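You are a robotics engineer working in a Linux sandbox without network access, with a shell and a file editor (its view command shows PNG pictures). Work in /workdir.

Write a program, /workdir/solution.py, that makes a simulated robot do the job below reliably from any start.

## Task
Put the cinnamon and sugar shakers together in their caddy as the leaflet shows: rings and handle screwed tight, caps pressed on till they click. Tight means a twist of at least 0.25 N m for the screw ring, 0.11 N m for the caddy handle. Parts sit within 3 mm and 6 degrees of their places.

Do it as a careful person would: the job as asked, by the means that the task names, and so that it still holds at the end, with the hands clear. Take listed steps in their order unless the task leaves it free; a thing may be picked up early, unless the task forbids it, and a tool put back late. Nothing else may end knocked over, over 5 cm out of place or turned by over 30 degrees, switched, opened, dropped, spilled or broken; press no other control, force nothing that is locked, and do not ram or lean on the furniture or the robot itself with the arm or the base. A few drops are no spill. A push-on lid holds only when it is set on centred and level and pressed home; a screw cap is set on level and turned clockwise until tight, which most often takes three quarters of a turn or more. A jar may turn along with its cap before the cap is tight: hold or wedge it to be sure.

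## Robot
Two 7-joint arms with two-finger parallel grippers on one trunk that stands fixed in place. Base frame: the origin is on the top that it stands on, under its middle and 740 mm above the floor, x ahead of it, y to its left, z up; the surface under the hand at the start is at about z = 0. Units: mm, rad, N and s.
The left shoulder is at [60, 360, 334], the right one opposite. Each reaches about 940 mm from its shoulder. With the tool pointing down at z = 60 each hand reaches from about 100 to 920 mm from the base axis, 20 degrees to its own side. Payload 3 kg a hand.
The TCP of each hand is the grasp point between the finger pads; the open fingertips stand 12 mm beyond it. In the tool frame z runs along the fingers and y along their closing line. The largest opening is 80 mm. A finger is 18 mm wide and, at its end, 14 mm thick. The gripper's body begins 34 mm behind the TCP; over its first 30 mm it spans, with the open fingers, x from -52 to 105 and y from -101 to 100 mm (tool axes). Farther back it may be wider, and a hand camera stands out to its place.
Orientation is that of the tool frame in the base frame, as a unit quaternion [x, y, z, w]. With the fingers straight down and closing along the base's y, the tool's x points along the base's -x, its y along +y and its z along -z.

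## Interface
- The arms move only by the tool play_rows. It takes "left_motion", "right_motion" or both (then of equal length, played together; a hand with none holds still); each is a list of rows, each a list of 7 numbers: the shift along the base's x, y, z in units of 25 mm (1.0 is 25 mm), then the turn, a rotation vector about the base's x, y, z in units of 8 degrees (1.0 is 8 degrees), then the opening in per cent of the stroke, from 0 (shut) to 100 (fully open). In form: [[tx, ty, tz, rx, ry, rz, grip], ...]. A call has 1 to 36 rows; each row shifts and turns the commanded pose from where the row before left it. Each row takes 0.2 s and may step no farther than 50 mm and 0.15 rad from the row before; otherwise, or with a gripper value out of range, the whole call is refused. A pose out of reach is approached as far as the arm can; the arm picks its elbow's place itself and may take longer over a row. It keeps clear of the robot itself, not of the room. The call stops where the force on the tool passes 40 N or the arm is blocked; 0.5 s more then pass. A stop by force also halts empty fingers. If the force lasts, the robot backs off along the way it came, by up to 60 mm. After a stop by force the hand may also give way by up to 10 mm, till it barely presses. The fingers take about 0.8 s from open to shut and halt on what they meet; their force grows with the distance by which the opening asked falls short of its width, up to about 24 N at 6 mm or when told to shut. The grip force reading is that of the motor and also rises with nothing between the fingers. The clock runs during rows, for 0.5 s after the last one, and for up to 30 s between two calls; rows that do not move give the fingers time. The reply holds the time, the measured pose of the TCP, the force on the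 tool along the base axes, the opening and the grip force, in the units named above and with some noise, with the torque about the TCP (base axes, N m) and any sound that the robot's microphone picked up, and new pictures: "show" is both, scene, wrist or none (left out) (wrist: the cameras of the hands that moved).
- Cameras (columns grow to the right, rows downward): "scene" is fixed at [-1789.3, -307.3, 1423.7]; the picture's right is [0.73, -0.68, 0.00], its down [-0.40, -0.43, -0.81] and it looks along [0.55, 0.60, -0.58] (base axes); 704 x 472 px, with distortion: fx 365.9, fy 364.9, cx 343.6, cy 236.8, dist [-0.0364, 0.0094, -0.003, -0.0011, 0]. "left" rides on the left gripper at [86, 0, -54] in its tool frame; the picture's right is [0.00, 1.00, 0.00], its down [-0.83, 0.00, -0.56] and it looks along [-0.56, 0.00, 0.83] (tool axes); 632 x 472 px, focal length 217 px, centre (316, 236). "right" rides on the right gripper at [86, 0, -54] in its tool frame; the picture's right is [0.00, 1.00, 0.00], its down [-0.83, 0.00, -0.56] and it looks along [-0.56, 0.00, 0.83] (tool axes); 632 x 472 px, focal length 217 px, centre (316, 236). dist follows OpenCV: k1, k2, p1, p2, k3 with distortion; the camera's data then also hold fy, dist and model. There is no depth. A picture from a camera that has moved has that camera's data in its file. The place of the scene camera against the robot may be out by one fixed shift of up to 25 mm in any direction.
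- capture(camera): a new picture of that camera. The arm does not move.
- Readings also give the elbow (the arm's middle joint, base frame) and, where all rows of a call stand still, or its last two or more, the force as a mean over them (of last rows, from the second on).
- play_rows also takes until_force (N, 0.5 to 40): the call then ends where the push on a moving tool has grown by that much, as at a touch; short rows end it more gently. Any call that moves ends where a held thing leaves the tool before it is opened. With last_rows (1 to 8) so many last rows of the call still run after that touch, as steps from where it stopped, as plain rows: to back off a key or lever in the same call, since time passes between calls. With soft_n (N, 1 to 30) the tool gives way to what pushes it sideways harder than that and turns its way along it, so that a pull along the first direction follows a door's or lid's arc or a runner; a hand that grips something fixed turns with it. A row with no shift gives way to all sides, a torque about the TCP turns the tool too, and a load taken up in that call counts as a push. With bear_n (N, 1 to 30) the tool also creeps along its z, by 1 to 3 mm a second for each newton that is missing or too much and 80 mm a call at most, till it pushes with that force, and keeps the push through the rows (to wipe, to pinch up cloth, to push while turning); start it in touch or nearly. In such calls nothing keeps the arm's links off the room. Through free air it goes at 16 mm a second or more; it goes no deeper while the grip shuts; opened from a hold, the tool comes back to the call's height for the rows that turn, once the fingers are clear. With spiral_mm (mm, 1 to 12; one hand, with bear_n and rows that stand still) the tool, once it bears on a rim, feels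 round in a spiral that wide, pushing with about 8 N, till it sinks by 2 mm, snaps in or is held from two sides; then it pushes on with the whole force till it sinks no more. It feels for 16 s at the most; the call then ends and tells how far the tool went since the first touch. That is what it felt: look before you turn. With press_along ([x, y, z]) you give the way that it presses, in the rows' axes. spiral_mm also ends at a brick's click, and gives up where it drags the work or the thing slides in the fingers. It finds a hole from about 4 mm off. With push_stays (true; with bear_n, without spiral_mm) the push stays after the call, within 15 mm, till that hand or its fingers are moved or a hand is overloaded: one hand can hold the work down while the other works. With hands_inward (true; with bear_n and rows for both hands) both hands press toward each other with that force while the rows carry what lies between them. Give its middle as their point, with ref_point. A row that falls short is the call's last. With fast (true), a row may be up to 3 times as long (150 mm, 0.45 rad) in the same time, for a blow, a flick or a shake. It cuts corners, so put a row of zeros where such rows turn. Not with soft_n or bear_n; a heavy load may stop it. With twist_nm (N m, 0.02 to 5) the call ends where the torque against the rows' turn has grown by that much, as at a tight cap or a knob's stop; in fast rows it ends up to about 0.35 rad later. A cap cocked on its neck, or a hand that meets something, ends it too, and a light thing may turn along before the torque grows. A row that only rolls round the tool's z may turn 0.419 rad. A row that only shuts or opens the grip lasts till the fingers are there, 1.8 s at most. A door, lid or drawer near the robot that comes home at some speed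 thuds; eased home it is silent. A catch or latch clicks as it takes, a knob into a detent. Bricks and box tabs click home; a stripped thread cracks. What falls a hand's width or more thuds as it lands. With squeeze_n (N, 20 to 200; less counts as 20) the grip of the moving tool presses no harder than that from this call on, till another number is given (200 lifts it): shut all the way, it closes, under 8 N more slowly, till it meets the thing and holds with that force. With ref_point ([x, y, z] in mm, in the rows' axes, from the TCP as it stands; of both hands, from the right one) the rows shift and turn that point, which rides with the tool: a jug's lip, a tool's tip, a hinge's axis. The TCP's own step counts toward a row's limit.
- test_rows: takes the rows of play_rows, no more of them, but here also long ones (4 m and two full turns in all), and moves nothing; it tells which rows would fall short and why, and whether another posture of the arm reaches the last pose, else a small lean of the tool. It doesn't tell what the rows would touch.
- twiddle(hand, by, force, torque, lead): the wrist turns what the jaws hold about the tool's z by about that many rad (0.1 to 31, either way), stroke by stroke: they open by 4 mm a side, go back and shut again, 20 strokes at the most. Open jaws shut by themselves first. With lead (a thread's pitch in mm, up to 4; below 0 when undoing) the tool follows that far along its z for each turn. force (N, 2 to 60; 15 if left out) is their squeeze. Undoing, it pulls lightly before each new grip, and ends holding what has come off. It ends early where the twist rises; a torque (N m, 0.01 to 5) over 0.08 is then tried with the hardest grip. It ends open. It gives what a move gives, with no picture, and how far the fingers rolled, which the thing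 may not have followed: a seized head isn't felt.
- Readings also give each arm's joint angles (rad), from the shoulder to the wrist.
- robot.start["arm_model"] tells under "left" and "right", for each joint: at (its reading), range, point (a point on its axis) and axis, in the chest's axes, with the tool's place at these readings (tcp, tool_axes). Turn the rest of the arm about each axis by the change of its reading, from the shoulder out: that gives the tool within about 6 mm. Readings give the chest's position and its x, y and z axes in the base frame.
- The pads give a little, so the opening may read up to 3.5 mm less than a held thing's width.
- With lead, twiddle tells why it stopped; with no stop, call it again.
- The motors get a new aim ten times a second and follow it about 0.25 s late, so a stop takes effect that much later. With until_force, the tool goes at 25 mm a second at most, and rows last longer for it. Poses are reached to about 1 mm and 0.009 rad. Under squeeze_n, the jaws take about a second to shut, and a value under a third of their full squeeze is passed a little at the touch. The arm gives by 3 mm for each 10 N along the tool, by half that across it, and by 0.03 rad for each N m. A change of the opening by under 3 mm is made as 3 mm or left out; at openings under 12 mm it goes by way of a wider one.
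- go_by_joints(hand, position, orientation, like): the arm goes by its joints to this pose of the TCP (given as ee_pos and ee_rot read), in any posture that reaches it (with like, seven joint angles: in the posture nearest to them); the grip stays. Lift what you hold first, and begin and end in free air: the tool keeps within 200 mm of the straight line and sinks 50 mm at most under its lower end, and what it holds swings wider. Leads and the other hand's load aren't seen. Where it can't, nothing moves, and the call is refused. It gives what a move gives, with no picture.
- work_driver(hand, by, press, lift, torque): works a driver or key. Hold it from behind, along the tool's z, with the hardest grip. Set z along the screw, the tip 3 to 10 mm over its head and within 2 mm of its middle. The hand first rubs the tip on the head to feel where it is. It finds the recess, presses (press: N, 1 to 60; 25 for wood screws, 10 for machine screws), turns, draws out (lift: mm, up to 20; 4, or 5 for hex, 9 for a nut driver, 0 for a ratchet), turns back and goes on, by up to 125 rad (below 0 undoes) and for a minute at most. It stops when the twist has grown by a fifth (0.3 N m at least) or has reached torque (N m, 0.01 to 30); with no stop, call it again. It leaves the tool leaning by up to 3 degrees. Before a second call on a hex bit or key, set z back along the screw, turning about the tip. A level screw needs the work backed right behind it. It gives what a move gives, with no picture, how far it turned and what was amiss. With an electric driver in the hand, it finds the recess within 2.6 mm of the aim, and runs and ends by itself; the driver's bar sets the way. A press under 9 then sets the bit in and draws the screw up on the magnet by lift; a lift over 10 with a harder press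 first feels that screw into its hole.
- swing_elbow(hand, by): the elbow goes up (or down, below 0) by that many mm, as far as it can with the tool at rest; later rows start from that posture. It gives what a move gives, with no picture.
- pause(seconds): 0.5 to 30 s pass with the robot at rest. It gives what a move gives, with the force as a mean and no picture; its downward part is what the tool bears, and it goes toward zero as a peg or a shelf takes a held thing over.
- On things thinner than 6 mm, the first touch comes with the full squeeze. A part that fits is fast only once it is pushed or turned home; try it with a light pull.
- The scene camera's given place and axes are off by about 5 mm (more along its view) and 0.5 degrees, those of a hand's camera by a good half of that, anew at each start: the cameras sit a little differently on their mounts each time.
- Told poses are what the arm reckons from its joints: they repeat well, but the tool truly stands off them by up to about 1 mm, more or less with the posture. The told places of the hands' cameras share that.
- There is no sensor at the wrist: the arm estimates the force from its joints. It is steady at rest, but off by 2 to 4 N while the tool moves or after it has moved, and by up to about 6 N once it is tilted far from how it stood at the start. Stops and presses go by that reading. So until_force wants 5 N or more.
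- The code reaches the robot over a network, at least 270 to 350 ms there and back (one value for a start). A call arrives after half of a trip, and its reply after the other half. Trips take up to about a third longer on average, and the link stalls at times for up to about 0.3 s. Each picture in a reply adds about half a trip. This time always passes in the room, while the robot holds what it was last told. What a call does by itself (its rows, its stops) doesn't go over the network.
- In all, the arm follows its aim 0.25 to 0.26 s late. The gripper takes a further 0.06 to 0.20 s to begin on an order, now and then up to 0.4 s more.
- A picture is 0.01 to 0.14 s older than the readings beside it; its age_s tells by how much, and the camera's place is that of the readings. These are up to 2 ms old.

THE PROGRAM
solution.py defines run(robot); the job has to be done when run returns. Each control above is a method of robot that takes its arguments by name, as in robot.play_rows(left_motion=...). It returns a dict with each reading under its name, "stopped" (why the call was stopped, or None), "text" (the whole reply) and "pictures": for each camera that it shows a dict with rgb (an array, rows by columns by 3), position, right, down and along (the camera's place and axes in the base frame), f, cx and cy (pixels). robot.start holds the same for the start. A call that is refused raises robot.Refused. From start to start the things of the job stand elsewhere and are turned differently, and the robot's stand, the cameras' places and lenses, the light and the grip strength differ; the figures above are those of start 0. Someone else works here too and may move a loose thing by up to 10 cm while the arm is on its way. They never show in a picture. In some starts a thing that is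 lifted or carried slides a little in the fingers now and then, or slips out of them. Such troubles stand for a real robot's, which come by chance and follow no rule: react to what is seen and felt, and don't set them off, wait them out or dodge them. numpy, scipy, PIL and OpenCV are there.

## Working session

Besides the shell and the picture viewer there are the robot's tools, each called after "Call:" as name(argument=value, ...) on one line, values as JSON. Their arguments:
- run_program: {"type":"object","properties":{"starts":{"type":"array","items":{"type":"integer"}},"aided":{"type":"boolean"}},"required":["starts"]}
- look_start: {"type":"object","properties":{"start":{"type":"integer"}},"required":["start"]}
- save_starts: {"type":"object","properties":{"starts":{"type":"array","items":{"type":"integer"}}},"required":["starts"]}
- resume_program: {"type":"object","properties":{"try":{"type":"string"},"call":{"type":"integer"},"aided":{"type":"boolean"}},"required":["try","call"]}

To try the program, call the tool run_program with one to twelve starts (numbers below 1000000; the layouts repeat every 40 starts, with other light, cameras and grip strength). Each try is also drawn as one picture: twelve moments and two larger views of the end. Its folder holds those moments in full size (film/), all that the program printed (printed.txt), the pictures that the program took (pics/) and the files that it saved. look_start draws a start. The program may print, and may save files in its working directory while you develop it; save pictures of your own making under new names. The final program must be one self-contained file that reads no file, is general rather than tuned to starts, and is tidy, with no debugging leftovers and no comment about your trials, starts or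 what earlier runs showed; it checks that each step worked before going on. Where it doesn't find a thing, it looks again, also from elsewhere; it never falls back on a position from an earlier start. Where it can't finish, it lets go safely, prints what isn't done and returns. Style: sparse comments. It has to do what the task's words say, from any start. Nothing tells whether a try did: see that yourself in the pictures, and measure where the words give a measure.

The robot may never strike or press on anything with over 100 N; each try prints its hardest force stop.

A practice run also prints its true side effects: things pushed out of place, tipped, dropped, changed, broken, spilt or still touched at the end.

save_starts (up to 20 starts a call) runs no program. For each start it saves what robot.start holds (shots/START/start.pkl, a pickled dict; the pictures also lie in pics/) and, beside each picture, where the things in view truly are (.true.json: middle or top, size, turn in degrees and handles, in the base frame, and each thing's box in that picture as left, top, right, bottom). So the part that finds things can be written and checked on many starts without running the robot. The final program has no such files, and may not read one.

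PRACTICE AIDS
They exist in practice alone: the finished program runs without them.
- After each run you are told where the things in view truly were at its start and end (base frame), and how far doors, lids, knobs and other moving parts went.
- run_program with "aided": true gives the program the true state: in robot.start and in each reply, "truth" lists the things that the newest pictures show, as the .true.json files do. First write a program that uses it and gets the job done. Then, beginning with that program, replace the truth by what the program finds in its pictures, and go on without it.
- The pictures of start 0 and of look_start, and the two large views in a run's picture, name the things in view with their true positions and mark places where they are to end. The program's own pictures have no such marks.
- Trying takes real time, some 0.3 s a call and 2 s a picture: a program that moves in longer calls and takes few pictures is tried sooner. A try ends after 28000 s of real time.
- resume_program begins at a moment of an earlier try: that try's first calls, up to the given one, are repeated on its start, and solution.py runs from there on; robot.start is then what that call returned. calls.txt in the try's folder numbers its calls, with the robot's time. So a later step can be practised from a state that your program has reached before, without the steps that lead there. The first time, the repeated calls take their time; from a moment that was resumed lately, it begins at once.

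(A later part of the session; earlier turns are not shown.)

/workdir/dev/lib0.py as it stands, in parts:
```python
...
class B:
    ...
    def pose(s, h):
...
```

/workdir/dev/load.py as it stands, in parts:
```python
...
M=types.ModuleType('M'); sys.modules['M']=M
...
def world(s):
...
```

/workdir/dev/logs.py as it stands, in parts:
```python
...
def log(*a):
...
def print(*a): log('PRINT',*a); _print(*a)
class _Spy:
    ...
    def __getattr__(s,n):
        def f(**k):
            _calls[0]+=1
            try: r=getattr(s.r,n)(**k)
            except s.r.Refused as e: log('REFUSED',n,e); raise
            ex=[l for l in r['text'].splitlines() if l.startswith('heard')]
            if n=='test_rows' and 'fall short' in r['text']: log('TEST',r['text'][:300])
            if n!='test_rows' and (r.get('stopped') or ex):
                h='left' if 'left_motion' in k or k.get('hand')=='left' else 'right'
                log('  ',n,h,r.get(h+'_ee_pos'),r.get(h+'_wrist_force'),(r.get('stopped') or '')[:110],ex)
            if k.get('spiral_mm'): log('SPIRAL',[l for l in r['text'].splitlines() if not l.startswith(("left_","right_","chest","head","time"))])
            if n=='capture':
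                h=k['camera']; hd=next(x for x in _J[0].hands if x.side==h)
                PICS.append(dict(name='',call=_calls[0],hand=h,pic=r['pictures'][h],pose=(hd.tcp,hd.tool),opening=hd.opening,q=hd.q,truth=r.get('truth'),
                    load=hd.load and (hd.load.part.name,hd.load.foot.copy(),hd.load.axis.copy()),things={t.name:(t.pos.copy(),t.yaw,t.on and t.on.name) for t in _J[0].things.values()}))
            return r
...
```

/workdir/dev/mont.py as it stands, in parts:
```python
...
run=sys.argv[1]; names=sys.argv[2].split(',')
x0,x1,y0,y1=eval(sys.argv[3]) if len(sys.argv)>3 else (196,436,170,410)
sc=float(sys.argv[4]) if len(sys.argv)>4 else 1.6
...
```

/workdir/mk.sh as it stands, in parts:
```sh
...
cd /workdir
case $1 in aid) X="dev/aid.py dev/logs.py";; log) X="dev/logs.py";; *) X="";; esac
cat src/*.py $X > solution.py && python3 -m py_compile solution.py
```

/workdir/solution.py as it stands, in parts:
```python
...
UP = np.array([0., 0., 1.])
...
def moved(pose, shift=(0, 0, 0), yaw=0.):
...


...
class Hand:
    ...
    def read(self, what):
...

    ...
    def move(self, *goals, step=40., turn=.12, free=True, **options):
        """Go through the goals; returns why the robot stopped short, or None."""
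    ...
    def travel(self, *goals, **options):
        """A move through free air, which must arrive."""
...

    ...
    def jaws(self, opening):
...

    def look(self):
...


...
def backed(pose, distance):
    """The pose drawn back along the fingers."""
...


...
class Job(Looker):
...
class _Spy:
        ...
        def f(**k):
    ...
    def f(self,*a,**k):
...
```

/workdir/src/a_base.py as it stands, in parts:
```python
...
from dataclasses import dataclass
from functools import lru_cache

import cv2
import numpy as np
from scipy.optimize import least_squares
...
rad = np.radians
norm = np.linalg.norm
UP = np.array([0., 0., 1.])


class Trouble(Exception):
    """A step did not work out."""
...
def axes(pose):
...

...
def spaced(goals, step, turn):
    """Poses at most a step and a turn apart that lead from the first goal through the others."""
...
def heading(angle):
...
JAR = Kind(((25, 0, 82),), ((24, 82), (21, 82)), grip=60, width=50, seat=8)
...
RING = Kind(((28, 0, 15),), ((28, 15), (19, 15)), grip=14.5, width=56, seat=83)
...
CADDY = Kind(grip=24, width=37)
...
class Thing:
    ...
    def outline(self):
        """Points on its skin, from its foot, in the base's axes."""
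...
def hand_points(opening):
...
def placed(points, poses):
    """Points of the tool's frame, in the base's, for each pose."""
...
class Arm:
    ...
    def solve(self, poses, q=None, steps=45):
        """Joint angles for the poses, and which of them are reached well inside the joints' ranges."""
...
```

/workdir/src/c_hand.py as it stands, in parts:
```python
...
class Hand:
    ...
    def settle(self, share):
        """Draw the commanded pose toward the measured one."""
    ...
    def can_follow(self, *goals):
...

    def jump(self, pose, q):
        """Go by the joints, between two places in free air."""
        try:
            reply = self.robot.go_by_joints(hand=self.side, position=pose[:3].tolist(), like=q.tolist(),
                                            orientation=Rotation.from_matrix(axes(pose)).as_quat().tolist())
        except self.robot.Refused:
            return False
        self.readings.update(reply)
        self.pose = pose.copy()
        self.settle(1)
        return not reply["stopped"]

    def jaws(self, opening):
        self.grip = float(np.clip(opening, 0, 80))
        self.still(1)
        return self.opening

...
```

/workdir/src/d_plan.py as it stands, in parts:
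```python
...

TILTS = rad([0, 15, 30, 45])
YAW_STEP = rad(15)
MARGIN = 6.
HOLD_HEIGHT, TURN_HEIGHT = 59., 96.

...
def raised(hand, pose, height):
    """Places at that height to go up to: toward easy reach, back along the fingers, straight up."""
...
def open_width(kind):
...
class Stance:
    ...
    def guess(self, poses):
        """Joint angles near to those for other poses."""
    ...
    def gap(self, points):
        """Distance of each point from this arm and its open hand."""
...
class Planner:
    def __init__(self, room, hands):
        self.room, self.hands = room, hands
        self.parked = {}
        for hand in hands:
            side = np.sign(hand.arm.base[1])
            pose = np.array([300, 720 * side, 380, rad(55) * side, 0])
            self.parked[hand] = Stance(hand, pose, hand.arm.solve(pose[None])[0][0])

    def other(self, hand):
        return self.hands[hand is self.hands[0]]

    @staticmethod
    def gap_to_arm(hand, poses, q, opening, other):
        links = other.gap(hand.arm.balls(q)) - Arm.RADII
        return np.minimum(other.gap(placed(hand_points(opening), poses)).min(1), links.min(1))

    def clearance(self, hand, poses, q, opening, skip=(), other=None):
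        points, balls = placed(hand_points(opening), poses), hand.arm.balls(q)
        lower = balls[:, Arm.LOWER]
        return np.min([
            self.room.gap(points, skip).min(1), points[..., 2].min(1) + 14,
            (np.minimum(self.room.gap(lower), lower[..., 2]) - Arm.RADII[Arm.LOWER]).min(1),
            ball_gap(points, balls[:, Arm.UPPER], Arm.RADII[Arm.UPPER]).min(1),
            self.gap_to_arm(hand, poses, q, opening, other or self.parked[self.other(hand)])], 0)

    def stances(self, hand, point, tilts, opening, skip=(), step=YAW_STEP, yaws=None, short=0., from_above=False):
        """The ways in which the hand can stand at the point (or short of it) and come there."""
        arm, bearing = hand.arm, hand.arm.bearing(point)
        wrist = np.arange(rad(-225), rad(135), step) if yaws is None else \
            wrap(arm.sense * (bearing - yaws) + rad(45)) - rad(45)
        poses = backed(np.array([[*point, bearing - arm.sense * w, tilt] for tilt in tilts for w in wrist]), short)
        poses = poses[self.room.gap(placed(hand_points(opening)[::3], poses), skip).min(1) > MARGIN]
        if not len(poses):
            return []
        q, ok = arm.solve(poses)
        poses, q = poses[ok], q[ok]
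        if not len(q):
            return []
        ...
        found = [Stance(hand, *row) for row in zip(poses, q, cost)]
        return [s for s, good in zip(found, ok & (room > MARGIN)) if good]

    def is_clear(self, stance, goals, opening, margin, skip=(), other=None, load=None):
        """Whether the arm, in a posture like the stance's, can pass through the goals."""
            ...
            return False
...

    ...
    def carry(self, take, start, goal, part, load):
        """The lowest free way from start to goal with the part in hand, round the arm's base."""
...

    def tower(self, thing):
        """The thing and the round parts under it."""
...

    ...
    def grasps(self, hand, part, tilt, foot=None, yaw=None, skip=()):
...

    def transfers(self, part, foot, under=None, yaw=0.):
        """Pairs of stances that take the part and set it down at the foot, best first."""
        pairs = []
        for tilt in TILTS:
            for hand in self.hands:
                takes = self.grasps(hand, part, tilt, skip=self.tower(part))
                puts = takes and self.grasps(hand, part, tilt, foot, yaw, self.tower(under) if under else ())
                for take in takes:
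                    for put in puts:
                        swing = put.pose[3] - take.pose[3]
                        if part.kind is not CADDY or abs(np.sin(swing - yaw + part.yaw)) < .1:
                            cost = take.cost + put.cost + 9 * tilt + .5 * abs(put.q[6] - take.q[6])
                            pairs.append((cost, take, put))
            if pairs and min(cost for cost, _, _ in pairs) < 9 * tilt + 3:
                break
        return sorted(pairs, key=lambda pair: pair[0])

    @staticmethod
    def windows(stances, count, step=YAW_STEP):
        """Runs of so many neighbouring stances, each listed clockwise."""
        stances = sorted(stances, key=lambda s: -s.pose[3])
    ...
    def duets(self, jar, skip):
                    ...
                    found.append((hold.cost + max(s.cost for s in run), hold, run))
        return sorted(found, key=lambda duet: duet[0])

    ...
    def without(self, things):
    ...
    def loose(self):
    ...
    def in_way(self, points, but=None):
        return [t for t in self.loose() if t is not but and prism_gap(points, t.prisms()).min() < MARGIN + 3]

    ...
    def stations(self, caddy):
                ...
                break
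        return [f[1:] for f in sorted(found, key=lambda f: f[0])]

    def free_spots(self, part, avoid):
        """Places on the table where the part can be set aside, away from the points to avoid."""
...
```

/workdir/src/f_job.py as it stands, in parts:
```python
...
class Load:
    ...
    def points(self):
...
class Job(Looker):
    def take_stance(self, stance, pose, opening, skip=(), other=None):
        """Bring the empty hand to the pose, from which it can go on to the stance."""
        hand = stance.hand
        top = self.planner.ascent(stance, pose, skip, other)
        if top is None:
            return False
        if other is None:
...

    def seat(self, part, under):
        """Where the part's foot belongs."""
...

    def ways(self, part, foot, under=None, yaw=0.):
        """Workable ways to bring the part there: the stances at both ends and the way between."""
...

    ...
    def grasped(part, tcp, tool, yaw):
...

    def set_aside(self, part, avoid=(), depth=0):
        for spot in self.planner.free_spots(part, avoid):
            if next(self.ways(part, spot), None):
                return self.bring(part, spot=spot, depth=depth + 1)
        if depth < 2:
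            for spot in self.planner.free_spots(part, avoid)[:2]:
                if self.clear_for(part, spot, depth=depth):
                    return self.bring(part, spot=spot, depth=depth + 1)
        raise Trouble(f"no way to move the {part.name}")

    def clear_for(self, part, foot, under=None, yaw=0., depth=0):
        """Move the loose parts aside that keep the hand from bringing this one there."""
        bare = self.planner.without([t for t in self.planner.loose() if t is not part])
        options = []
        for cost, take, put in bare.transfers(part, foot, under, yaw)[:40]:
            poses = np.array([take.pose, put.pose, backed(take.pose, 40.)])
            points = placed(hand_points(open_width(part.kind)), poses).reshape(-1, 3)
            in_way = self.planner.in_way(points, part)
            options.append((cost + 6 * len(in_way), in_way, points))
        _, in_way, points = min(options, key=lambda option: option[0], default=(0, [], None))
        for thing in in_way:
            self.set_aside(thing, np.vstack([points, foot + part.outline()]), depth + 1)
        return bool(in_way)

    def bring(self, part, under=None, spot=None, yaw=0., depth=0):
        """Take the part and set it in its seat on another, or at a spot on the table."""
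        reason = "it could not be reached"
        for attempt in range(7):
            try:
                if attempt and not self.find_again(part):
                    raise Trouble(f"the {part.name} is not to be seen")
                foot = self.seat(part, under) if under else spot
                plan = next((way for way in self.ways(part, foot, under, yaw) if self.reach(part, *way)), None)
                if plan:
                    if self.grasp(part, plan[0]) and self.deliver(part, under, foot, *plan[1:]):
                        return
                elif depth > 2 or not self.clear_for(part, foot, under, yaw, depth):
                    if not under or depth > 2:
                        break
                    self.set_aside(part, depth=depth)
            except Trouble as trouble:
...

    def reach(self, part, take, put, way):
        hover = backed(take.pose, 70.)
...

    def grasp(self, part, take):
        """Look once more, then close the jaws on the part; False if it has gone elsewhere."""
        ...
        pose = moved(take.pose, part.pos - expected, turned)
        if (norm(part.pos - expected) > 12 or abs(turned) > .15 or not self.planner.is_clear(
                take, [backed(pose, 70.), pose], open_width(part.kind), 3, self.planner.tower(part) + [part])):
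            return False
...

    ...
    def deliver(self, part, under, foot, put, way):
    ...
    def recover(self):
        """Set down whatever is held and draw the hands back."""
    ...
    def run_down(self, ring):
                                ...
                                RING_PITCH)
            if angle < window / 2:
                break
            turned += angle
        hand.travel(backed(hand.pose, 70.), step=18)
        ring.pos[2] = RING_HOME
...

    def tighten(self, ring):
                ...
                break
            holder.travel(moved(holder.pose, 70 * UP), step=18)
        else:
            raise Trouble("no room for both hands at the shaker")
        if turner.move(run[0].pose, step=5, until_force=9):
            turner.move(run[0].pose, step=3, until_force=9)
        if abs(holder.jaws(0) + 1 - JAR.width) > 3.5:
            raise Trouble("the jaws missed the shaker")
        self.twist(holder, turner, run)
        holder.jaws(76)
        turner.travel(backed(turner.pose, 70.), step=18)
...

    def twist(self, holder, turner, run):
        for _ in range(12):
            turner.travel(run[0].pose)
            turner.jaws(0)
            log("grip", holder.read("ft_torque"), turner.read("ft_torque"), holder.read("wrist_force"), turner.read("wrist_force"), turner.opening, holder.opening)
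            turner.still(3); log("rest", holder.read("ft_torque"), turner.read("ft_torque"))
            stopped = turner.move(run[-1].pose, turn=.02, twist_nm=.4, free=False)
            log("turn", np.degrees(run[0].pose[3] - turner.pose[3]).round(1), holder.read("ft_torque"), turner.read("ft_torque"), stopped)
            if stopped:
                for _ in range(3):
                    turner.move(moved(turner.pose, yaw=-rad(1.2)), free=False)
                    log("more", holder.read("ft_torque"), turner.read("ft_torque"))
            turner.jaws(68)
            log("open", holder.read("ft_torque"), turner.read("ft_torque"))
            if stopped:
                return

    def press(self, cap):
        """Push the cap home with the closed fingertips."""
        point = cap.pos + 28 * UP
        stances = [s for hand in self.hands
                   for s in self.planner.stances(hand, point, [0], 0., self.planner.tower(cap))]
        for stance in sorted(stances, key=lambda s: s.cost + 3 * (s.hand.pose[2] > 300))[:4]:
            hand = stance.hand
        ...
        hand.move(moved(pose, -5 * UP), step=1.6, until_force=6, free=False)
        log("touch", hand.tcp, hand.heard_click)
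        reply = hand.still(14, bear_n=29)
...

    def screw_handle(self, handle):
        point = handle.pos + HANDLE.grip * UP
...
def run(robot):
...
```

```bash
cd /workdir && grep -A2 TEST runs/025_start3/log.txt | head -12 | cut -c1-420; grep -n TAKE_STANCE runs/025_start3/log.txt | sed -n '24,48p' | cut -c1-100; sed -n '355,372p' runs/025_start2/calls.txt
```

```text
[93] TEST left hand would fall short: row 1, 2, 3 (row 1: the arm would meet the other arm; short by 123.0 mm and 0.0 rad; no clear posture reaches the last pose from here; it does with the tool turned by [-0.349, 0.384, 0.105] rad about the base axes)
[93] SET_ASIDE cinnamon shaker 
[93] BRING cinnamon shaker [420. 225.   0.] 
--
[105] TEST left hand would fall short: row 1, 2, 3 (row 1: the arm would meet the other arm; short by 123.0 mm and 0.0 rad; no clear posture reaches the last pose from here; it does with the tool turned by [-0.349, 0.384, 0.105] rad about the base axes)
[105] TAKE_STANCE left:[ 241. -382.   60.] y-1 t15  
[107] TEST left hand would fall short: row 1, 2, 3 (row 1: the arm would meet the other arm; short by 123.0 mm and 0.0 rad; no clear posture reaches the last pose from here; it does with the tool turned by [-0.349, 0.384, 0.105] rad about the base axes)
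[107] TAKE_STANCE left:[ 241. -382.   60.] y29 t15  
[108] REFUSED go_by_joints it found no way there; nothing moved
--
[111] TEST left hand would fall short: row 1, 2, 3 (row 1: the arm would meet the other arm; short by 123.0 mm and 0.0 rad; no clear posture reaches the last pose from here; it does with the tool turned by [-0.349, 0.384, 0.105] rad about the base axes)
[111] TAKE_STANCE left:[ 241. -382.   60.] y29 t15  
54:[91] TAKE_STANCE left:[ 241. -382.   60.] y-1 t15  
58:[93] TAKE_STANCE left:[ 241. -382.   60.] y29 t15  
60:[94] TAKE_STANCE left:[ 241. -382.   60.] y29 t15  
62:[95] TAKE_STANCE left:[ 241. -382.   60.] y14 t15  
64:[96] TAKE_STANCE left:[ 241. -382.   60.] y14 t15  
66:[97] TAKE_STANCE left:[ 241. -382.   60.] y29 t15  
68:[98] TAKE_STANCE left:[ 241. -382.   60.] y29 t15  
70:[99] TAKE_STANCE left:[ 241. -382.   60.] y14 t15  
72:[100] TAKE_STANCE left:[ 241. -382.   60.] y14 t15  
74:[101] TAKE_STANCE left:[ 241. -382.   60.] y29 t15  
76:[102] TAKE_STANCE left:[ 241. -382.   60.] y14 t15  
78:[103] TAKE_STANCE left:[ 241. -382.   60.] y-1 t15  
80:[105] TAKE_STANCE left:[ 241. -382.   60.] y-1 t15  
82:[107] TAKE_STANCE left:[ 241. -382.   60.] y29 t15  
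84:[108] TAKE_STANCE left:[ 241. -382.   60.] y14 t15  
86:[109] TAKE_STANCE left:[ 241. -382.   60.] y-1 t15  
88:[111] TAKE_STANCE left:[ 241. -382.   60.] y29 t15  
90:[112] TAKE_STANCE left:[ 241. -382.   60.] y-1 t15  
92:[114] TAKE_STANCE left:[ 241. -382.   60.] y14 t15  
94:[115] TAKE_STANCE left:[ 241. -382.   60.] y29 t15  
96:[116] TAKE_STANCE left:[ 241. -382.   60.] y29 t15  
98:[117] TAKE_STANCE left:[ 241. -382.   60.] y-1 t15  
100:[119] TAKE_STANCE left:[ 241. -382.   60.] y29 t15  
102:[120] TAKE_STANCE left:[ 241. -382.   60.] y14 t15  
104:[121] TAKE_STANCE left:[ 241. -382.   60.] y14 t15  
355 746.8 s go_by_joints
356 750.9 s go_by_joints
357 751.2 s test_rows
358 753.5 s play_rows
359 753.8 s test_rows
360 754.1 s capture
361 755.4 s play_rows
362 758.3 s play_rows
363 760.2 s play_rows
364 761.9 s play_rows
365 763.5 s play_rows
366 764.7 s play_rows
367 766.3 s play_rows
368 766.6 s capture
369 768.7 s play_rows
370 770.2 s go_by_joints
371 770.5 s test_rows
372 772.8 s play_rows
```

```bash
cd /workdir && python3 - <<'E'
s=open('dev/logs.py').read()
s=s.replace("except s.r.Refused as e: log(","except s.r.Refused as e: _calls[0]-=1; log(")
open('dev/logs.py','w').write(s)
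E
cat > dev/x1.py <<'E'

def _exp(robot):
    job=Job(robot); h=job.hands[1]; h.grip=61
    p=np.r_[354,88,14.5,h.pose[3:]]
    h.travel(backed(p,48.)); h.move(p,step=5,until_force=8); h.look()
    log(h.jaws(0),h.tcp,h.read('gripper_force')); h.look()
    for i in range(5):
        st=h.move(moved(h.pose,4*UP),step=10); h.look()
        t=[t for t in job.readings['truth'] if t['name']=='white cap']
        log(h.tcp,h.opening,h.read('gripper_force'),st,t and (t[0]['centre'],t[0]['foot_top_z'],t[0]['tilt']))
    for i in range(4):
        st=h.move(moved(h.pose,25*UP),step=24); h.look()
        t=[t for t in job.readings['truth'] if t['name']=='white cap']
        log(h.tcp,h.opening,h.read('gripper_force'),st,t and (t[0]['centre'],t[0]['foot_top_z'],t[0]['tilt']))
_run=_exp
E
cat src/*.py dev/aid.py dev/logs.py dev/x1.py > solution.py
```

```text
(no output)
```

Call:
resume_program(try="025_start2", call=360, aided=true)

```text
start 2: the program ran to its end; ended at 774 s after 23 calls; force stops 0; side effects: none; picture: runs/026_start2/film.png
truly, at the start (base frame, mm): shaker caddy middle [316.0, -65.0, 19.0], turned 6.0 degrees; cinnamon shaker middle [259.0, -321.0, 41.0], turned 42.0 degrees; gold sieve middle [297.0, 221.0, 12.0], turned -50.0 degrees; sugar shaker middle [170.0, 58.0, 41.0], turned 172.0 degrees; silver sieve middle [389.0, -192.0, 12.0], turned -12.0 degrees; screw ring middle [124.0, -131.0, 7.0], turned 85.0 degrees; brown cap middle [265.0, -196.0, 8.0], turned -63.0 degrees; screw ring middle [279.0, 38.0, 7.0], turned 89.0 degrees; white cap middle [354.0, 88.0, 8.0], turned 18.0 degrees; caddy handle middle [429.0, 230.0, 77.0], turned 87.0 degrees; handle holder middle [429.0, 230.0, 15.0], turned -93.0 degrees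; leaflet middle [576.0, -55.0, 133.0], turned -97.0 degrees
truly, at the end (base frame, mm): shaker caddy middle [317.0, -65.0, 19.0], turned 5.0 degrees; cinnamon shaker middle [273.0, -70.0, 49.0], turned 43.0 degrees; sugar shaker middle [361.0, -61.0, 49.0], turned 9.0 degrees; silver sieve middle [361.0, -61.0, 95.0], turned 175.0 degrees; screw ring middle [273.0, -70.0, 87.0], turned 105.0 degrees; brown cap middle [273.0, -71.0, 103.0], turned -56.0 degrees; screw ring middle [361.0, -61.0, 86.0], turned 62.0 degrees; white cap middle [356.0, 89.0, 8.0], turned 10.0 degrees; caddy handle middle [429.0, 230.0, 77.0], turned 87.0 degrees; handle holder middle [429.0, 230.0, 15.0], turned -93.0 degrees; leaflet middle [576.0, -55.0, 133.0], turned -97.0 degrees
```

```bash
cd /workdir && cut -c1-220 runs/026_start2/log.txt; cat dev/mont.py; cat > dev/pics.py <<'E'
import sys,pickle,numpy as np,cv2
# pics.py RUN idx,idx "x0,x1,y0,y1" scale cols
P=pickle.load(open(f'/workdir/runs/{sys.argv[1]}/log.pkl','rb'))
sel=sys.argv[2]
idx=[int(i) for i in sel.split(',')] if sel[0].isdigit() else [i for i,p in enumerate(P) if sel in p['name']]
x0,x1,y0,y1=map(int,sys.argv[3].split(',')); s=float(sys.argv[4]); cols=int(sys.argv[5])
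T=[]
for i in idx:
    im=cv2.resize(np.ascontiguousarray(P[i]['pic']['rgb'][y0:y1,x0:x1,::-1]),None,fx=s,fy=s,interpolation=cv2.INTER_CUBIC)
    cv2.putText(im,f"{i} {P[i]['name']}",(3,12),0,.4,(0,255,0),1); T.append(im)
while len(T)%cols: T.append(T[0]*0)
cv2.imwrite('/workdir/pics/b.png',np.vstack([np.hstack(T[i:i+cols]) for i in range(0,len(T),cols)]))
E
python3 dev/pics.py 026_start2 0,1,2,4,6,7,8,9 216,416,260,410 1.6 4
```

```text
[4] 43.6 [354.3  87.9  15.3] 29.4
[7] [354.2  87.9  18.5] 43.6 29.1 None ([354.0, 88.0, 11.0], [3.0, 19.0], 0)
[9] [354.1  88.1  23.2] 43.6 29.0 None ([354.0, 88.0, 16.0], [8.0, 24.0], 0)
[11] [354.   88.2  27.3] 43.6 29.1 None ([354.0, 88.0, 20.0], [12.0, 28.0], 0)
[13] [354.   88.1  31.1] 43.6 29.4 None ([354.0, 88.0, 24.0], [16.0, 32.0], 0)
[15] [354.   88.1  34.8] 43.6 29.2 None ([354.0, 88.0, 28.0], [20.0, 36.0], 0)
[17] [354.3  87.8  60.3] 43.6 28.8 None ([354.0, 88.0, 53.0], [45.0, 61.0], 0)
[19] [353.7  88.1  85.1] 43.6 29.6 None ([354.0, 88.0, 78.0], [70.0, 86.0], 0)
[20]    play_rows right [354.0, 87.6, 110.0] [1.7, -1.5, -0.7] stopped in row 2 (right hand): the held thing left the tool; the commanded pose is now the measured one []
[21] [354.   87.6 110. ] 9.7 0.0 stopped in row 2 (right hand): the held thing left the tool; the commanded pose is now the measured one ([356.0, 89.0, 8.0], [0.0, 16.0], 0)
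[23] [353.9  87.4 134.7] 0.0 22.7 None ([356.0, 89.0, 8.0], [0.0, 16.0], 0)
[23] cpu 0.19225679500000004
import pickle,cv2,numpy as np,sys
run=sys.argv[1]; names=sys.argv[2].split(',')
x0,x1,y0,y1=eval(sys.argv[3]) if len(sys.argv)>3 else (196,436,170,410)
sc=float(sys.argv[4]) if len(sys.argv)>4 else 1.6
D={l['name']:l for l in pickle.load(open(f'runs/{run}/log.pkl','rb'))}
ims=[]
for n in names:
    im=cv2.resize(D[n]['pic']['rgb'][y0:y1,x0:x1,::-1],None,fx=sc,fy=sc,interpolation=cv2.INTER_CUBIC); cv2.putText(im,n,(5,20),0,.6,(255,0,0),2); ims.append(im)
k=max(1,1950//ims[0].shape[1])
if len(ims)>k:
  while len(ims)%k: ims.append(ims[0]*0)
cv2.imwrite('pics/b.png',np.vstack([np.hstack(ims[i:i+k]) for i in range(0,len(ims),k)]))
```

View /workdir/pics/b.png

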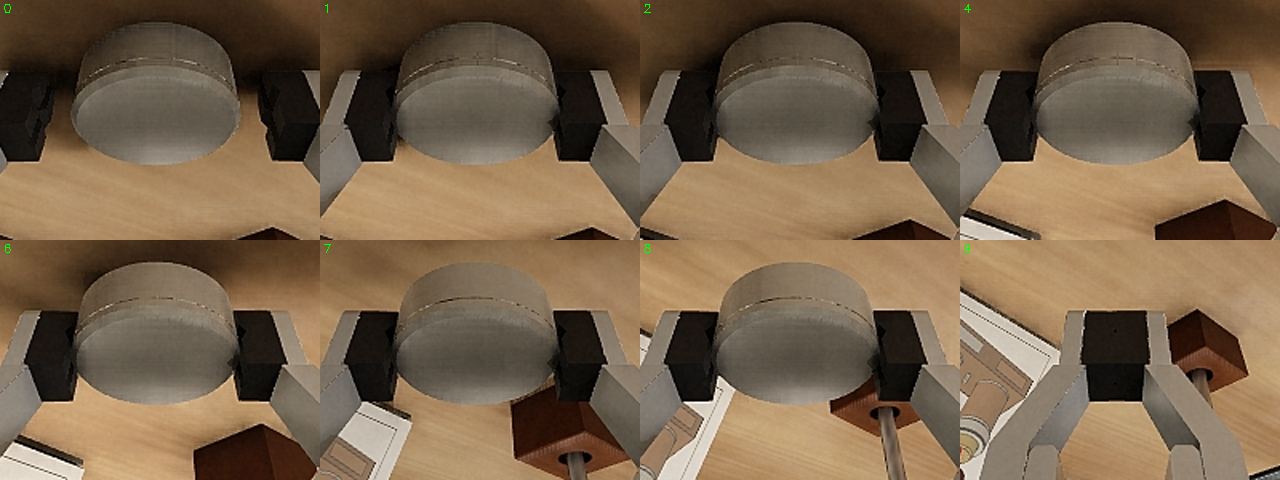

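```bash
cd /workdir && cat dev/load.py dev/layouts.py && cat > dev/t1.py <<'E'
from load import *
import time
job=world(2)
E
grep -n "def world" -A12 dev/load.py | head -5
```

```text
import sys,types,pickle,time,numpy as np,os
sys.path.insert(0,'/workdir/dev'); from layouts import *
M=types.ModuleType('M'); sys.modules['M']=M
for f in sorted(os.listdir('/workdir/src')):
    if f.endswith('.py'): exec(compile(open(f'/workdir/src/{f}').read(),f'/workdir/src/{f}','exec'),M.__dict__)
if not hasattr(M,'Eye'): exec('class Eye: pass',M.__dict__)
def world(s):
    st=pickle.load(open(f'/workdir/shots/{s}/start.pkl','rb')); H=[M.Hand(None,x,st) for x in('left','right')]
    room=M.Room(); fill(M,room,layout(s)); return H,room,M.Planner(room,H)
np.set_printoptions(precision=2,suppress=True,linewidth=160)
import json,pickle,glob,numpy as np,os
def layout(s):
    T={}
    for c in('scene','left','right'):
        for t in json.load(open(f'/workdir/shots/{s}/pics/000_{c}.true.json'))['things']: T[t['name'],tuple(t['centre'])]=t
    f=f'/workdir/dev/lay{s}.json'
    if os.path.exists(f):
        for t in json.load(open(f)): T[t['name'],tuple(t['centre'])]=t
    return list(T.values())
def fill(M,room,truth):
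    K={'shaker caddy':M.CADDY,'handle holder':M.HOLDER,'caddy handle':M.HANDLE}
    n=0
    for t in truth:
        nm=t['name']; c=np.array(t['centre'],float); c[2]=t['foot_top_z'][0]; yaw=np.radians(t['yaw'])
        k=K.get(nm) or {'shaker':M.JAR,'sieve':M.SIEVE,'ring':M.RING,'cap':M.CAP}.get(nm.split()[-1])
        if nm=='screw ring': n+=1; nm=f'ring {n}'
        if k: room.things[nm]=M.Thing(nm,k,c,yaw)
        elif nm=='leaflet': room.add_leaflet(c*[1,1,0]-96.5*M.heading(yaw+np.pi/2),yaw+np.pi/2)
        elif nm=='fruit dish': room.fixed.append((c[0],c[1],yaw,80,105,0,36,0))
    T=room.things
    if 'caddy handle' in T and 'handle holder' not in T: T['handle holder']=M.Thing('handle holder',M.HOLDER,T['caddy handle'].pos*[1,1,0])
    if 'caddy handle' not in T and 'handle holder' in T: T['caddy handle']=M.Thing('caddy handle',M.HANDLE,T['handle holder'].pos+[0,0,5])
    for a,b in(('caddy handle','handle'),('handle holder','holder'),('shaker caddy','caddy')):
        if a in T: T[b]=T.pop(a); T[b].name=b
7:def world(s):
8-    st=pickle.load(open(f'/workdir/shots/{s}/start.pkl','rb')); H=[M.Hand(None,x,st) for x in('left','right')]
9-    room=M.Room(); fill(M,room,layout(s)); return H,room,M.Planner(room,H)
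10-np.set_printoptions(precision=2,suppress=True,linewidth=160)
```

```bash
cd /workdir && cat > dev/t1.py <<'E'
from load import *
H,room,P=world(2); T=room.things
c=T['caddy']; j=T['cinnamon shaker']; j.pos=np.array([272,-70,8.]); j.on=c
s=T['sugar shaker']; foot=np.array([360.75,-60.3,8])
for tilt in M.TILTS:
    for h in H:
        tk=P.grasps(h,s,tilt,skip=[s]); pt=P.grasps(h,s,tilt,foot)
        print(h.side,round(np.degrees(tilt)),[(round(np.degrees(x.pose[3])),round(x.cost,1)) for x in tk],'|',[(round(np.degrees(x.pose[3])),round(x.cost,1)) for x in pt])
job=M.Job.__new__(M.Job); job.planner=P
pairs=P.transfers(s,foot,c); print(len(pairs))
for _,take,put in pairs[:30]:
    load=job.grasped(s,take.pose[:3],M.axes(take.pose),take.pose[3])
    hover=M.backed(put.pose,100/np.cos(put.pose[4]))
    print(take.hand.side,take.pose,put.pose,P.carry(take,M.moved(take.pose,40*M.UP),hover,s,load.points()) is not None)
E
cd dev && python3 t1.py | cut -c1-260 | head -20
```

```text
left 0 [(-295, np.float64(4.1)), (-220, np.float64(6.9)), (-205, np.float64(3.3)), (-190, np.float64(3.3)), (-175, np.float64(3.3)), (-160, np.float64(3.3)), (-145, np.float64(3.3)), (-130, np.float64(3.3)), (-115, np.float64(3.3)), (-100, np.float64(3.3)), (-
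right 0 [(270, np.float64(3.0)), (255, np.float64(0.9)), (240, np.float64(1.0)), (225, np.float64(1.1)), (210, np.float64(1.2)), (195, np.float64(1.2)), (180, np.float64(1.2)), (165, np.float64(1.2)), (150, np.float64(1.2)), (90, np.float64(2.4)), (75, np.floa
left 15 [(-175, np.float64(3.2)), (-160, np.float64(3.0)), (-145, np.float64(2.9)), (-130, np.float64(2.7)), (-115, np.float64(2.4)), (-100, np.float64(5.9)), (-40, np.float64(2.5)), (-25, np.float64(2.4)), (-10, np.float64(2.6)), (5, np.float64(4.7)), (35, np
right 15 [(255, np.float64(3.0)), (240, np.float64(2.5)), (225, np.float64(1.7)), (210, np.float64(1.3)), (195, np.float64(1.0)), (180, np.float64(4.2)), (90, np.float64(0.1)), (75, np.float64(0.0)), (60, np.float64(0.1)), (45, np.float64(0.4)), (0, np.float64
left 30 [(-40, np.float64(0.9)), (-25, np.float64(1.3)), (-10, np.float64(1.7)), (5, np.float64(2.2)), (20, np.float64(2.7)), (35, np.float64(3.1))] | [(-279, np.float64(3.0)), (-69, np.float64(1.6)), (-54, np.float64(0.0)), (-39, np.float64(0.1)), (-24, np.fl
right 30 [(90, np.float64(0.1)), (75, np.float64(0.0)), (60, np.float64(0.1)), (45, np.float64(0.1)), (30, np.float64(0.2)), (15, np.float64(0.3)), (0, np.float64(0.4)), (-15, np.float64(0.5)), (-30, np.float64(0.7)), (-45, np.float64(1.0))] | [(150, np.float6
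left 45 [(-55, np.float64(1.8)), (-40, np.float64(0.2)), (-25, np.float64(0.2)), (-10, np.float64(0.6)), (5, np.float64(1.3)), (20, np.float64(2.0)), (35, np.float64(2.8)), (50, np.float64(3.5))] | [(-69, np.float64(0.7)), (-54, np.float64(0.0)), (-39, np.floa
right 45 [(105, np.float64(2.7)), (90, np.float64(0.1)), (75, np.float64(0.0)), (60, np.float64(0.1)), (45, np.float64(0.2)), (30, np.float64(0.2)), (15, np.float64(0.3)), (0, np.float64(0.4)), (-15, np.float64(0.6)), (-30, np.float64(0.7)), (-45, np.float64(0
456
right [170.    58.    60.     4.19   0.  ] [360.75 -60.3   68.     3.4    0.  ] False
right [170.    58.    60.     4.19   0.  ] [360.75 -60.3   68.     3.66   0.  ] False
right [170.    58.    60.     3.93   0.  ] [360.75 -60.3   68.     3.4    0.  ] False
right [170.    58.    60.     4.46   0.  ] [360.75 -60.3   68.     3.4    0.  ] False
right [170.    58.    60.     4.46   0.  ] [360.75 -60.3   68.     3.66   0.  ] False
right [170.    58.    60.     3.67   0.  ] [360.75 -60.3   68.     3.14   0.  ] False
right [170.    58.    60.     4.19   0.  ] [360.75 -60.3   68.     3.14   0.  ] False
right [170.    58.    60.     3.41   0.  ] [360.75 -60.3   68.     2.88   0.  ] False
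right [170.    58.    60.     3.15   0.  ] [360.75 -60.3   68.     2.62   0.  ] False
right [170.    58.    60.     3.93   0.  ] [360.75 -60.3   68.     3.14   0.  ] False
right [170.    58.    60.     1.31   0.  ] [360.75 -60.3   68.     0.78   0.  ] False
```

```bash
cd /workdir/dev && cat > t1.py <<'E'
from load import *
H,room,P=world(2); T=room.things
c=T['caddy']; j=T['cinnamon shaker']; j.pos=np.array([272,-70,8.]); j.on=c
s=T['sugar shaker']; foot=np.array([360.75,-60.3,8])
job=M.Job.__new__(M.Job); job.planner=P
pairs=P.transfers(s,foot,c)
_,take,put=pairs[0]
load=job.grasped(s,take.pose[:3],M.axes(take.pose),take.pose[3])
hover=M.backed(put.pose,100/np.cos(put.pose[4]))
def ic(stance,goals,opening,margin,skip=(),other=None,load=None):
    hand, poses = stance.hand, np.vstack([goals[0], M.spaced(goals, 22., .2)])
    q, ok = hand.arm.solve(poses, stance.guess(poses), steps=25)
    print(goals[0][2],ok.astype(int),P.clearance(hand, poses, q, opening, skip, other).round(),room.gap(M.placed(load, poses), skip).min().round(),q[0],q[-1]); return False
P.is_clear=ic
P.carry(take,M.moved(take.pose,40*M.UP),hover,s,load.points()); print(take.q,put.q)
E
python3 t1.py | cut -c1-260 | head -12
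```

```text
168.00000000000003 [1 1 1 1 1 1 1 1 1 1 1 1 1] [12. 27. 42. 58. 73. 73. 70. 69. 70. 72. 77. 82. 86.] 26.0 [ 1.01 -0.05  0.31  2.62  0.03  0.57 -2.9 ] [ 0.48 -0.07  0.31  2.64  0.04  0.57 -2.65]
168.00000000000003 [1 1 1 1 1 1 1 1 1 1 1 1 1] [12. 27. 42. 58. 73. 73. 70. 69. 70. 72. 77. 82. 86.] 26.0 [ 1.01 -0.05  0.31  2.62  0.03  0.57 -2.9 ] [ 0.48 -0.07  0.31  2.64  0.04  0.57 -2.65]
208.00000000000003 [1 1 1 1 1 1 1 1 1 1 1 1 1] [ 10.  25.  40.  55.  71.  86. 101. 108. 109. 110. 113. 116. 119.] 61.0 [ 1.03 -0.15  0.29  2.6   0.07  0.69 -2.93] [ 0.48 -0.17  0.31  2.62  0.08  0.69 -2.68]
208.00000000000003 [1 1 1 1 1 1 1 1 1 1 1 1 1] [ 10.  25.  40.  55.  71.  86. 101. 108. 109. 110. 113. 116. 119.] 61.0 [ 1.03 -0.15  0.29  2.6   0.07  0.69 -2.93] [ 0.48 -0.17  0.31  2.62  0.08  0.69 -2.68]
248.00000000000003 [1 1 1 1 1 1 1 1 1 1 1 1 1] [  9.  24.  39.  55.  70.  85. 100. 115. 130. 140. 140. 139. 139.] 92.0 [ 1.04 -0.23  0.27  2.56  0.09  0.81 -2.94] [ 0.49 -0.26  0.3   2.58  0.1   0.81 -2.7 ]
248.00000000000003 [1 1 1 1 1 1 1 1 1 1 1 1 1] [  9.  24.  39.  55.  70.  85. 100. 115. 130. 140. 140. 139. 139.] 92.0 [ 1.04 -0.23  0.27  2.56  0.09  0.81 -2.94] [ 0.49 -0.26  0.3   2.58  0.1   0.81 -2.7 ]
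288.0 [1 1 1 1 1 1 1 1 1 1 1 1 1] [  8.  23.  39.  54.  69.  84.  99. 114. 129. 144. 152. 151. 151.] 121.0 [ 1.05 -0.3   0.26  2.51  0.1   0.93 -2.95] [ 0.48 -0.33  0.3   2.53  0.12  0.93 -2.71]
288.0 [1 1 1 1 1 1 1 1 1 1 1 1 1] [  8.  23.  39.  54.  69.  84.  99. 114. 129. 144. 152. 151. 151.] 121.0 [ 1.05 -0.3   0.26  2.51  0.1   0.93 -2.95] [ 0.48 -0.33  0.3   2.53  0.12  0.93 -2.71]
328.0 [1 1 1 1 1 1 1 1 1 1 1 1 1] [  8.  23.  38.  54.  69.  84.  99. 114. 129. 143. 158. 165. 165.] 136.0 [ 1.05 -0.35  0.24  2.45  0.1   1.04 -2.96] [ 0.48 -0.38  0.28  2.47  0.12  1.04 -2.72]
328.0 [1 1 1 1 1 1 1 1 1 1 1 1 1] [  8.  23.  38.  54.  69.  84.  99. 114. 129. 143. 158. 165. 165.] 136.0 [ 1.05 -0.35  0.24  2.45  0.1   1.04 -2.96] [ 0.48 -0.38  0.28  2.47  0.12  1.04 -2.72]
368.0 [1 1 1 1 1 1 1 1 1 1 1 1 1] [  8.  23.  38.  54.  69.  84.  99. 114. 129. 143. 158. 172. 181.] 136.0 [ 1.06 -0.39  0.23  2.37  0.09  1.15 -2.96] [ 0.49 -0.42  0.27  2.39  0.12  1.15 -2.72]
368.0 [1 1 1 1 1 1 1 1 1 1 1 1 1] [  8.  23.  38.  54.  69.  84.  99. 114. 129. 143. 158. 172. 181.] 136.0 [ 1.06 -0.39  0.23  2.37  0.09  1.15 -2.96] [ 0.49 -0.42  0.27  2.39  0.12  1.15 -2.72]
```

```bash
cd /workdir && python3 - <<'E'
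import re
def sub(path, old, new, count=1):
    s=open(path).read(); assert old in s, (path, old[:60]); open(path,'w').write(s.replace(old,new,count))
def between(path, start, end, new):
    s=open(path).read(); i=s.index(start); j=s.index(end,i); open(path,'w').write(s[:i]+new+s[j:])

between('src/c_hand.py','    def jump(self','    def jaws(','''    def by_joints(self, pose, q):
        try:
            reply = self.robot.go_by_joints(hand=self.side, position=pose[:3].tolist(), like=q.tolist(),
                                            orientation=Rotation.from_matrix(axes(pose)).as_quat().tolist())
        except self.robot.Refused:
            return False
        self.readings.update(reply)
        self.pose = pose.copy()
        self.settle(1)
        return not reply["stopped"]

    def jump(self, pose, q):
        """Go by the joints between two high places, a long way in two legs."""
        arm = self.arm
        start, end = arm.bearing(self.pose), arm.bearing(pose)
        if abs(end - start) < rad(75) and self.by_joints(pose, q):
            return True
        bearing = (start + end) / 2
        via = np.r_[arm.base + 440 * heading(bearing) + 400 * UP, bearing - arm.sense * (q[6] + self.q[6]) / 2, 0]
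        return self.by_joints(via, arm.solve(via[None])[0][0]) and self.by_joints(pose, q)

''')
P='src/d_plan.py'
sub(P,'''TILTS = rad([0, 15, 30, 45])
YAW_STEP = rad(15)
MARGIN = 6.
''','''YAW_STEP = rad(15)
''')
sub(P,'''        self.parked = {}
''','''        self.margin, self.step, self.tilts = 6., YAW_STEP, rad([0, 15, 30, 45])
        self.parked = {}
''')
sub(P,'''    def other(self, hand):''','''    def thorough(self):
        """A planner that searches more finely and goes closer to things."""
        planner = copy(self)
        planner.margin, planner.step, planner.tilts = 2.5, rad(5), rad([0, 8, 15, 22, 30, 38, 45])
        return planner

    def other(self, hand):''')
sub(P,'''            self.gap_to_arm(hand, poses, q, opening, other or self.parked[self.other(hand)])], 0)''',
'''            self.gap_to_arm(hand, poses, q, opening, other or self.parked[self.other(hand)]) - (0 if other else 20)], 0)''')
sub(P,'''    def stances(self, hand, point, tilts, opening, skip=(), step=YAW_STEP, yaws=None,''','''    def stances(self, hand, point, tilts, opening, skip=(), step=None, yaws=None,''')
sub(P,'np.arange(rad(-225), rad(135), step) if','np.arange(rad(-225), rad(135), step or self.step) if')
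sub(P,'skip).min(1) > MARGIN]','skip).min(1) > self.margin]')
sub(P,'ok & (room > MARGIN)','ok & (room > self.margin)')
between(P,'    def is_clear(','    def tower(','''    def is_clear(self, stance, goals, opening, margin=0., skip=(), other=None, load=None):
        """Whether the arm, in a posture like the stance's, can pass the goals; the margin holds between the ends."""
        hand, poses = stance.hand, np.vstack([goals[0], spaced(goals, 22., .2)])
        q, ok = hand.arm.solve(poses, stance.guess(poses), steps=25)
        if not ok.all():
            return False
        room = self.clearance(hand, poses, q, opening, skip, other)
        if load is not None:
            room = np.minimum(room, self.room.gap(placed(load, poses), skip).min(1))
        from_ends = np.minimum(*[norm(poses[:, :3] - end[:3], axis=1) for end in (goals[0], goals[-1])])
        return (room > np.maximum(self.margin / 2, np.minimum(margin, from_ends / 9))).all()

    def ascent(self, stance, pose, skip=(), other=None):
        """A free place high over the pose, from which the arm may go by its joints."""
        for top in raised(stance.hand, pose, 400 if pose[4] > .9 else 335):
            if self.is_clear(stance, [pose, top], 72., self.margin, skip, other):
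                return top
        return None

    def carry(self, take, start, goal, part, load):
        """The lowest free way from start to goal with the part in hand, round the arm's base."""
        hand, arm = take.hand, take.hand.arm
        for height in np.arange(start[2], 380, 40):
            for first, last in zip(raised(hand, start, height), raised(hand, goal, height)):
                arc = np.linspace(first, last, 9)
                reach = np.linspace(*[norm((p[:3] - arm.base)[:2]) for p in (first, last)], 9)
                arc[:, :2] = (arm.base + reach[:, None]
                              * heading(np.linspace(arm.bearing(first), arm.bearing(last), 9)))[:, :2]
                arc[1:, 2] = np.maximum(first[2], last[2] - np.maximum(0, norm((arc - last)[1:, :2], axis=1) - 90))
                if self.is_clear(take, [start, *arc, goal], part.kind.width, 16, [part], load=load):
                    return [*arc, goal]
        return None

''')
between(P,'    def transfers(','    @staticmethod\n    def windows','''    def transfers(self, part, foot, under=None, yaw=0.):
        """Pairs of stances that take the part and set it down at the foot, the better ones of each sort first."""
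        waiting = []
        for tilt in self.tilts:
            for hand in self.hands:
                takes = self.grasps(hand, part, tilt, skip=self.tower(part))
                puts = takes and self.grasps(hand, part, tilt, foot, yaw, self.tower(under) if under else ())
                pairs = []
                for take in takes:
                    options = [(take.cost + put.cost + 9 * tilt + .5 * abs(put.q[6] - take.q[6]), take, put)
                               for put in puts if part.kind is not CADDY
                               or abs(np.sin(put.pose[3] - take.pose[3] - yaw + part.yaw)) < .1]
                    pairs += sorted(options, key=first_item)[:1]
                pairs.sort(key=first_item)
                waiting += [(cost + rank, take, put) for rank, (cost, take, put) in enumerate(pairs[:6])]
            waiting.sort(key=first_item)
            while waiting and (tilt == self.tilts[-1] or waiting[0][0] < 9 * tilt + 3):
                yield waiting.pop(0)

''')
sub(P,'sorted(found, key=lambda duet: duet[0])','sorted(found, key=first_item)')
sub(P,'sorted(found, key=lambda f: f[0])','sorted(found, key=first_item)')
sub(P,'.min() < MARGIN + 3]','.min() < self.margin + 3]')
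sub('src/a_base.py','from functools import lru_cache\n','from functools import lru_cache\nfrom itertools import islice\nfrom operator import itemgetter\n')
sub('src/a_base.py','norm = np.linalg.norm\n','norm = np.linalg.norm\nfirst_item = itemgetter(0)\n')

J='src/f_job.py'
sub(J,'top = self.planner.ascent(stance, pose, skip, other)','top = self.planner.ascent(stance, pose, skip, other)\n        if top is None:\n            top = self.planner.thorough().ascent(stance, pose, skip, other)')
between(J,'    def ways(','    @staticmethod\n    def grasped','''    def ways(self, part, foot, under=None, yaw=0., thorough=False):
        """Workable ways to bring the part there: the stances at both ends and the way between."""
        planner = self.planner.thorough() if thorough else self.planner
        for _, take, put in islice(planner.transfers(part, foot, under, yaw), 16):
            load = self.grasped(part, take.pose[:3], axes(take.pose), take.pose[3])
            hover = backed(put.pose, (100 if part.kind is JAR else 75) / np.cos(put.pose[4]))
            way = planner.carry(take, moved(take.pose, 40 * UP), hover, part, load.points())
            if way:
                yield take, put, way

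''')
between(J,'    def set_aside(','    def reach(','''    def set_aside(self, part, avoid=(), depth=0):
        spots = self.planner.free_spots(part, avoid)
        for thorough in (False, True):
            for spot in spots[:3 if thorough else None]:
                if next(self.ways(part, spot, thorough=thorough), None):
                    return self.bring(part, spot=spot, depth=depth + 1)
            if spots and depth < 2 and self.clear_for(part, spots[0], depth=depth):
                return self.set_aside(part, avoid, depth + 1)
        raise Trouble(f"no way to move the {part.name}")

    def clear_for(self, part, foot, under=None, yaw=0., depth=0):
        """Move the loose parts aside that keep the hand from bringing this one there."""
        bare = self.planner.without([t for t in self.planner.loose() if t is not part])
        options = []
        for cost, take, put in bare.transfers(part, foot, under, yaw):
            poses = np.array([take.pose, put.pose, backed(take.pose, 40.)])
            points = placed(hand_points(open_width(part.kind)), poses).reshape(-1, 3)
            in_way = self.planner.in_way(points, part)
            if in_way:
                options.append((cost + 6 * len(in_way), in_way, points))
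        _, in_way, points = min(options, key=first_item, default=(0, [], None))
        for thing in in_way:
            self.set_aside(thing, np.vstack([points, foot + part.outline()]), depth + 1)
        return bool(in_way)

    def approach(self, part, foot, under, yaw):
        """Hover over the part in a stance from which it can be brought there."""
        for thorough in (False, True):
            for take, put, way in self.ways(part, foot, under, yaw, thorough):
                if (self.take_stance(take, backed(take.pose, 70.), open_width(part.kind)) and take.hand.can_follow(
                        take.pose, moved(take.pose, 40 * UP), *way[:-1:2], way[-1], put.pose)):
                    return take, put, way
        return None

    def bring(self, part, under=None, spot=None, yaw=0., depth=0):
        """Take the part and set it in its seat on another, or at a spot on the table."""
        detours = 0
        for attempt in range(12):
            if attempt and not self.find_again(part):
                raise Trouble(f"the {part.name} is not to be seen")
            foot = self.seat(part, under) if under else spot
            try:
                plan = self.approach(part, foot, under, yaw)
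                if plan and self.grasp(part, plan[0]) and self.deliver(part, under, foot, *plan[1:]):
                    return
            except Trouble as trouble:
                print(f"Trying again with the {part.name}: {trouble}")
                self.recover()
                continue
            if not plan:
                detours += 1
                if depth + detours > 3:
                    break
                if not self.clear_for(part, foot, under, yaw, depth):
                    if not under:
                        break
                    self.set_aside(part, depth=depth)
        raise Trouble(f"the {part.name} could not be brought to its place")

''')
between(J,'    def reach(','    def grasp(','')
sub(J,'''not self.planner.is_clear(
                take, [backed(pose, 70.), pose], open_width(part.kind), 3, self.planner.tower(part) + [part])):''','''not self.planner.thorough().is_clear(
                take, [backed(pose, 70.), pose], open_width(part.kind), skip=self.planner.tower(part) + [part])):''')
sub(J,'''            if angle < window / 2:
                break
            turned += angle
''','''            log("stroke", np.degrees(angle).round(), hand.read("ft_torque"), hand.q)
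            turned += max(angle, rad(30))
''')
between(J,'    def twist(','    def press(','''    def twist(self, holder, turner, run):
        """Turn stroke by stroke; True once both arms have borne the twist of a tight ring."""
        def strain():
            return np.array([-holder.read("ft_torque")[2], turner.read("ft_torque")[2]])

        for _ in range(60):
            turner.travel(run[0].pose)
            if abs(turner.jaws(0) + 1 - RING.width) > 3.5:
                raise Trouble("the jaws missed the ring")
            slack = strain()
            stopped = turner.move(run[-1].pose, turn=.02, twist_nm=.4, free=False)
            log("turn", np.degrees(run[0].pose[3] - turner.pose[3]).round(1), strain() - slack, bool(stopped))
            while stopped and (strain() - slack).min() < .5 and turner.pose[3] > run[-1].pose[3]:
                turner.move(moved(turner.pose, yaw=-rad(1.2)), free=False)
                log("more", strain() - slack)
            borne = strain()
            turner.jaws(68)
            log("released", borne - strain())
            if (borne - strain()).min() > .36:
                return True
        return False

''')
sub(J,'        self.twist(holder, turner, run)\n','        tight = self.twist(holder, turner, run)\n')
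sub(J,'''        holder.travel(moved(holder.pose, 70 * UP), step=18)

    def twist''','''        holder.travel(moved(holder.pose, 70 * UP), step=18)
        if not tight:
            raise Trouble("the ring does not come tight")

    def twist''')
between(J,'        log("touch"','    def screw_handle','''        hand.heard_click = False
        for depth in (6, 3, 3):
            if not hand.heard_click:
                hand.move(moved(hand.pose, -depth * UP), step=1.5, free=False)
                log("press", hand.tcp, hand.read("wrist_force"), hand.heard_click)
        hand.travel(moved(pose, 70 * UP), step=18)
        hand.jaws(60)
        self.spot(hand, cap)

''')
E
sed -i 's#^cat src/\*.py \$X > solution.py#cat src/*.py $X > solution.py; [ -z "$X" ] \&\& sed -i "/^ *log(/d" solution.py; true#' mk.sh; cat mk.sh; ./mk.sh aid; cd dev; cat > t1.py <<'E'
from load import *
for s in (2,3,16,17):
    H,room,P=world(s); T=room.things
    job=M.Job.__new__(M.Job); job.planner=P
    for t in P.loose():
        t0=time.process_time()
        for th in (False,True):
            w=next(job.ways(t,np.array([380,0,90.]),thorough=th),None)
            if w: break
        if th or s==3: print(s,t.name,t.pos,th,w and (w[0].hand.side,np.degrees(w[0].pose[3:]),round(w[0].cost,1),w[2][3][2]),round(time.process_time()-t0,1))
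E
python3 t1.py
```

```text
#!/bin/bash
# mk.sh aid | log | final
cd /workdir
case $1 in aid) X="dev/aid.py dev/logs.py";; log) X="dev/logs.py";; *) X="";; esac
cat src/*.py $X > solution.py; [ -z "$X" ] && sed -i "/^ *log(/d" solution.py; true && python3 -m py_compile solution.py
3 cinnamon shaker [ 241. -382.    0.] False ('left', array([28.71, 30.  ]), np.float64(0.4), np.float64(144.0)) 0.4
3 gold sieve [314.  44.   0.] False ('right', array([42.84,  0.  ]), np.float64(0.0), np.float64(186.0)) 0.2
3 sugar shaker [506. 127.   0.] False ('left', array([-42.59,   0.  ]), np.float64(0.0), np.float64(228.7079898985245)) 0.3
3 silver sieve [ 334. -378.    0.] False ('left', array([-39.63,   0.  ]), np.float64(2.5), np.float64(61.0)) 0.2
3 ring 1 [ 216. -227.    0.] False ('left', array([-120.12,    0.  ]), np.float64(0.1), np.float64(99.24147345186671)) 0.2
3 brown cap [ 230. -112.    0.] False ('left', array([-40.2,   0. ]), np.float64(0.1), np.float64(152.94467186531335)) 0.2
3 ring 2 [141.  18.   0.] False ('right', array([227.9,   0. ]), np.float64(3.2), np.float64(113.08484556855441)) 0.4
3 white cap [131. 237.   0.] False ('right', array([-21.78,  30.  ]), np.float64(0.7), np.float64(216.89230484541324)) 1.8
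16 ring 1 [ 131. -453.    0.] True None 0.2
17 ring 2 [ 21. 160.   0.] True ('right', array([319.28,  15.  ]), np.float64(6.7), np.float64(135.9204813213915)) 2.1
```

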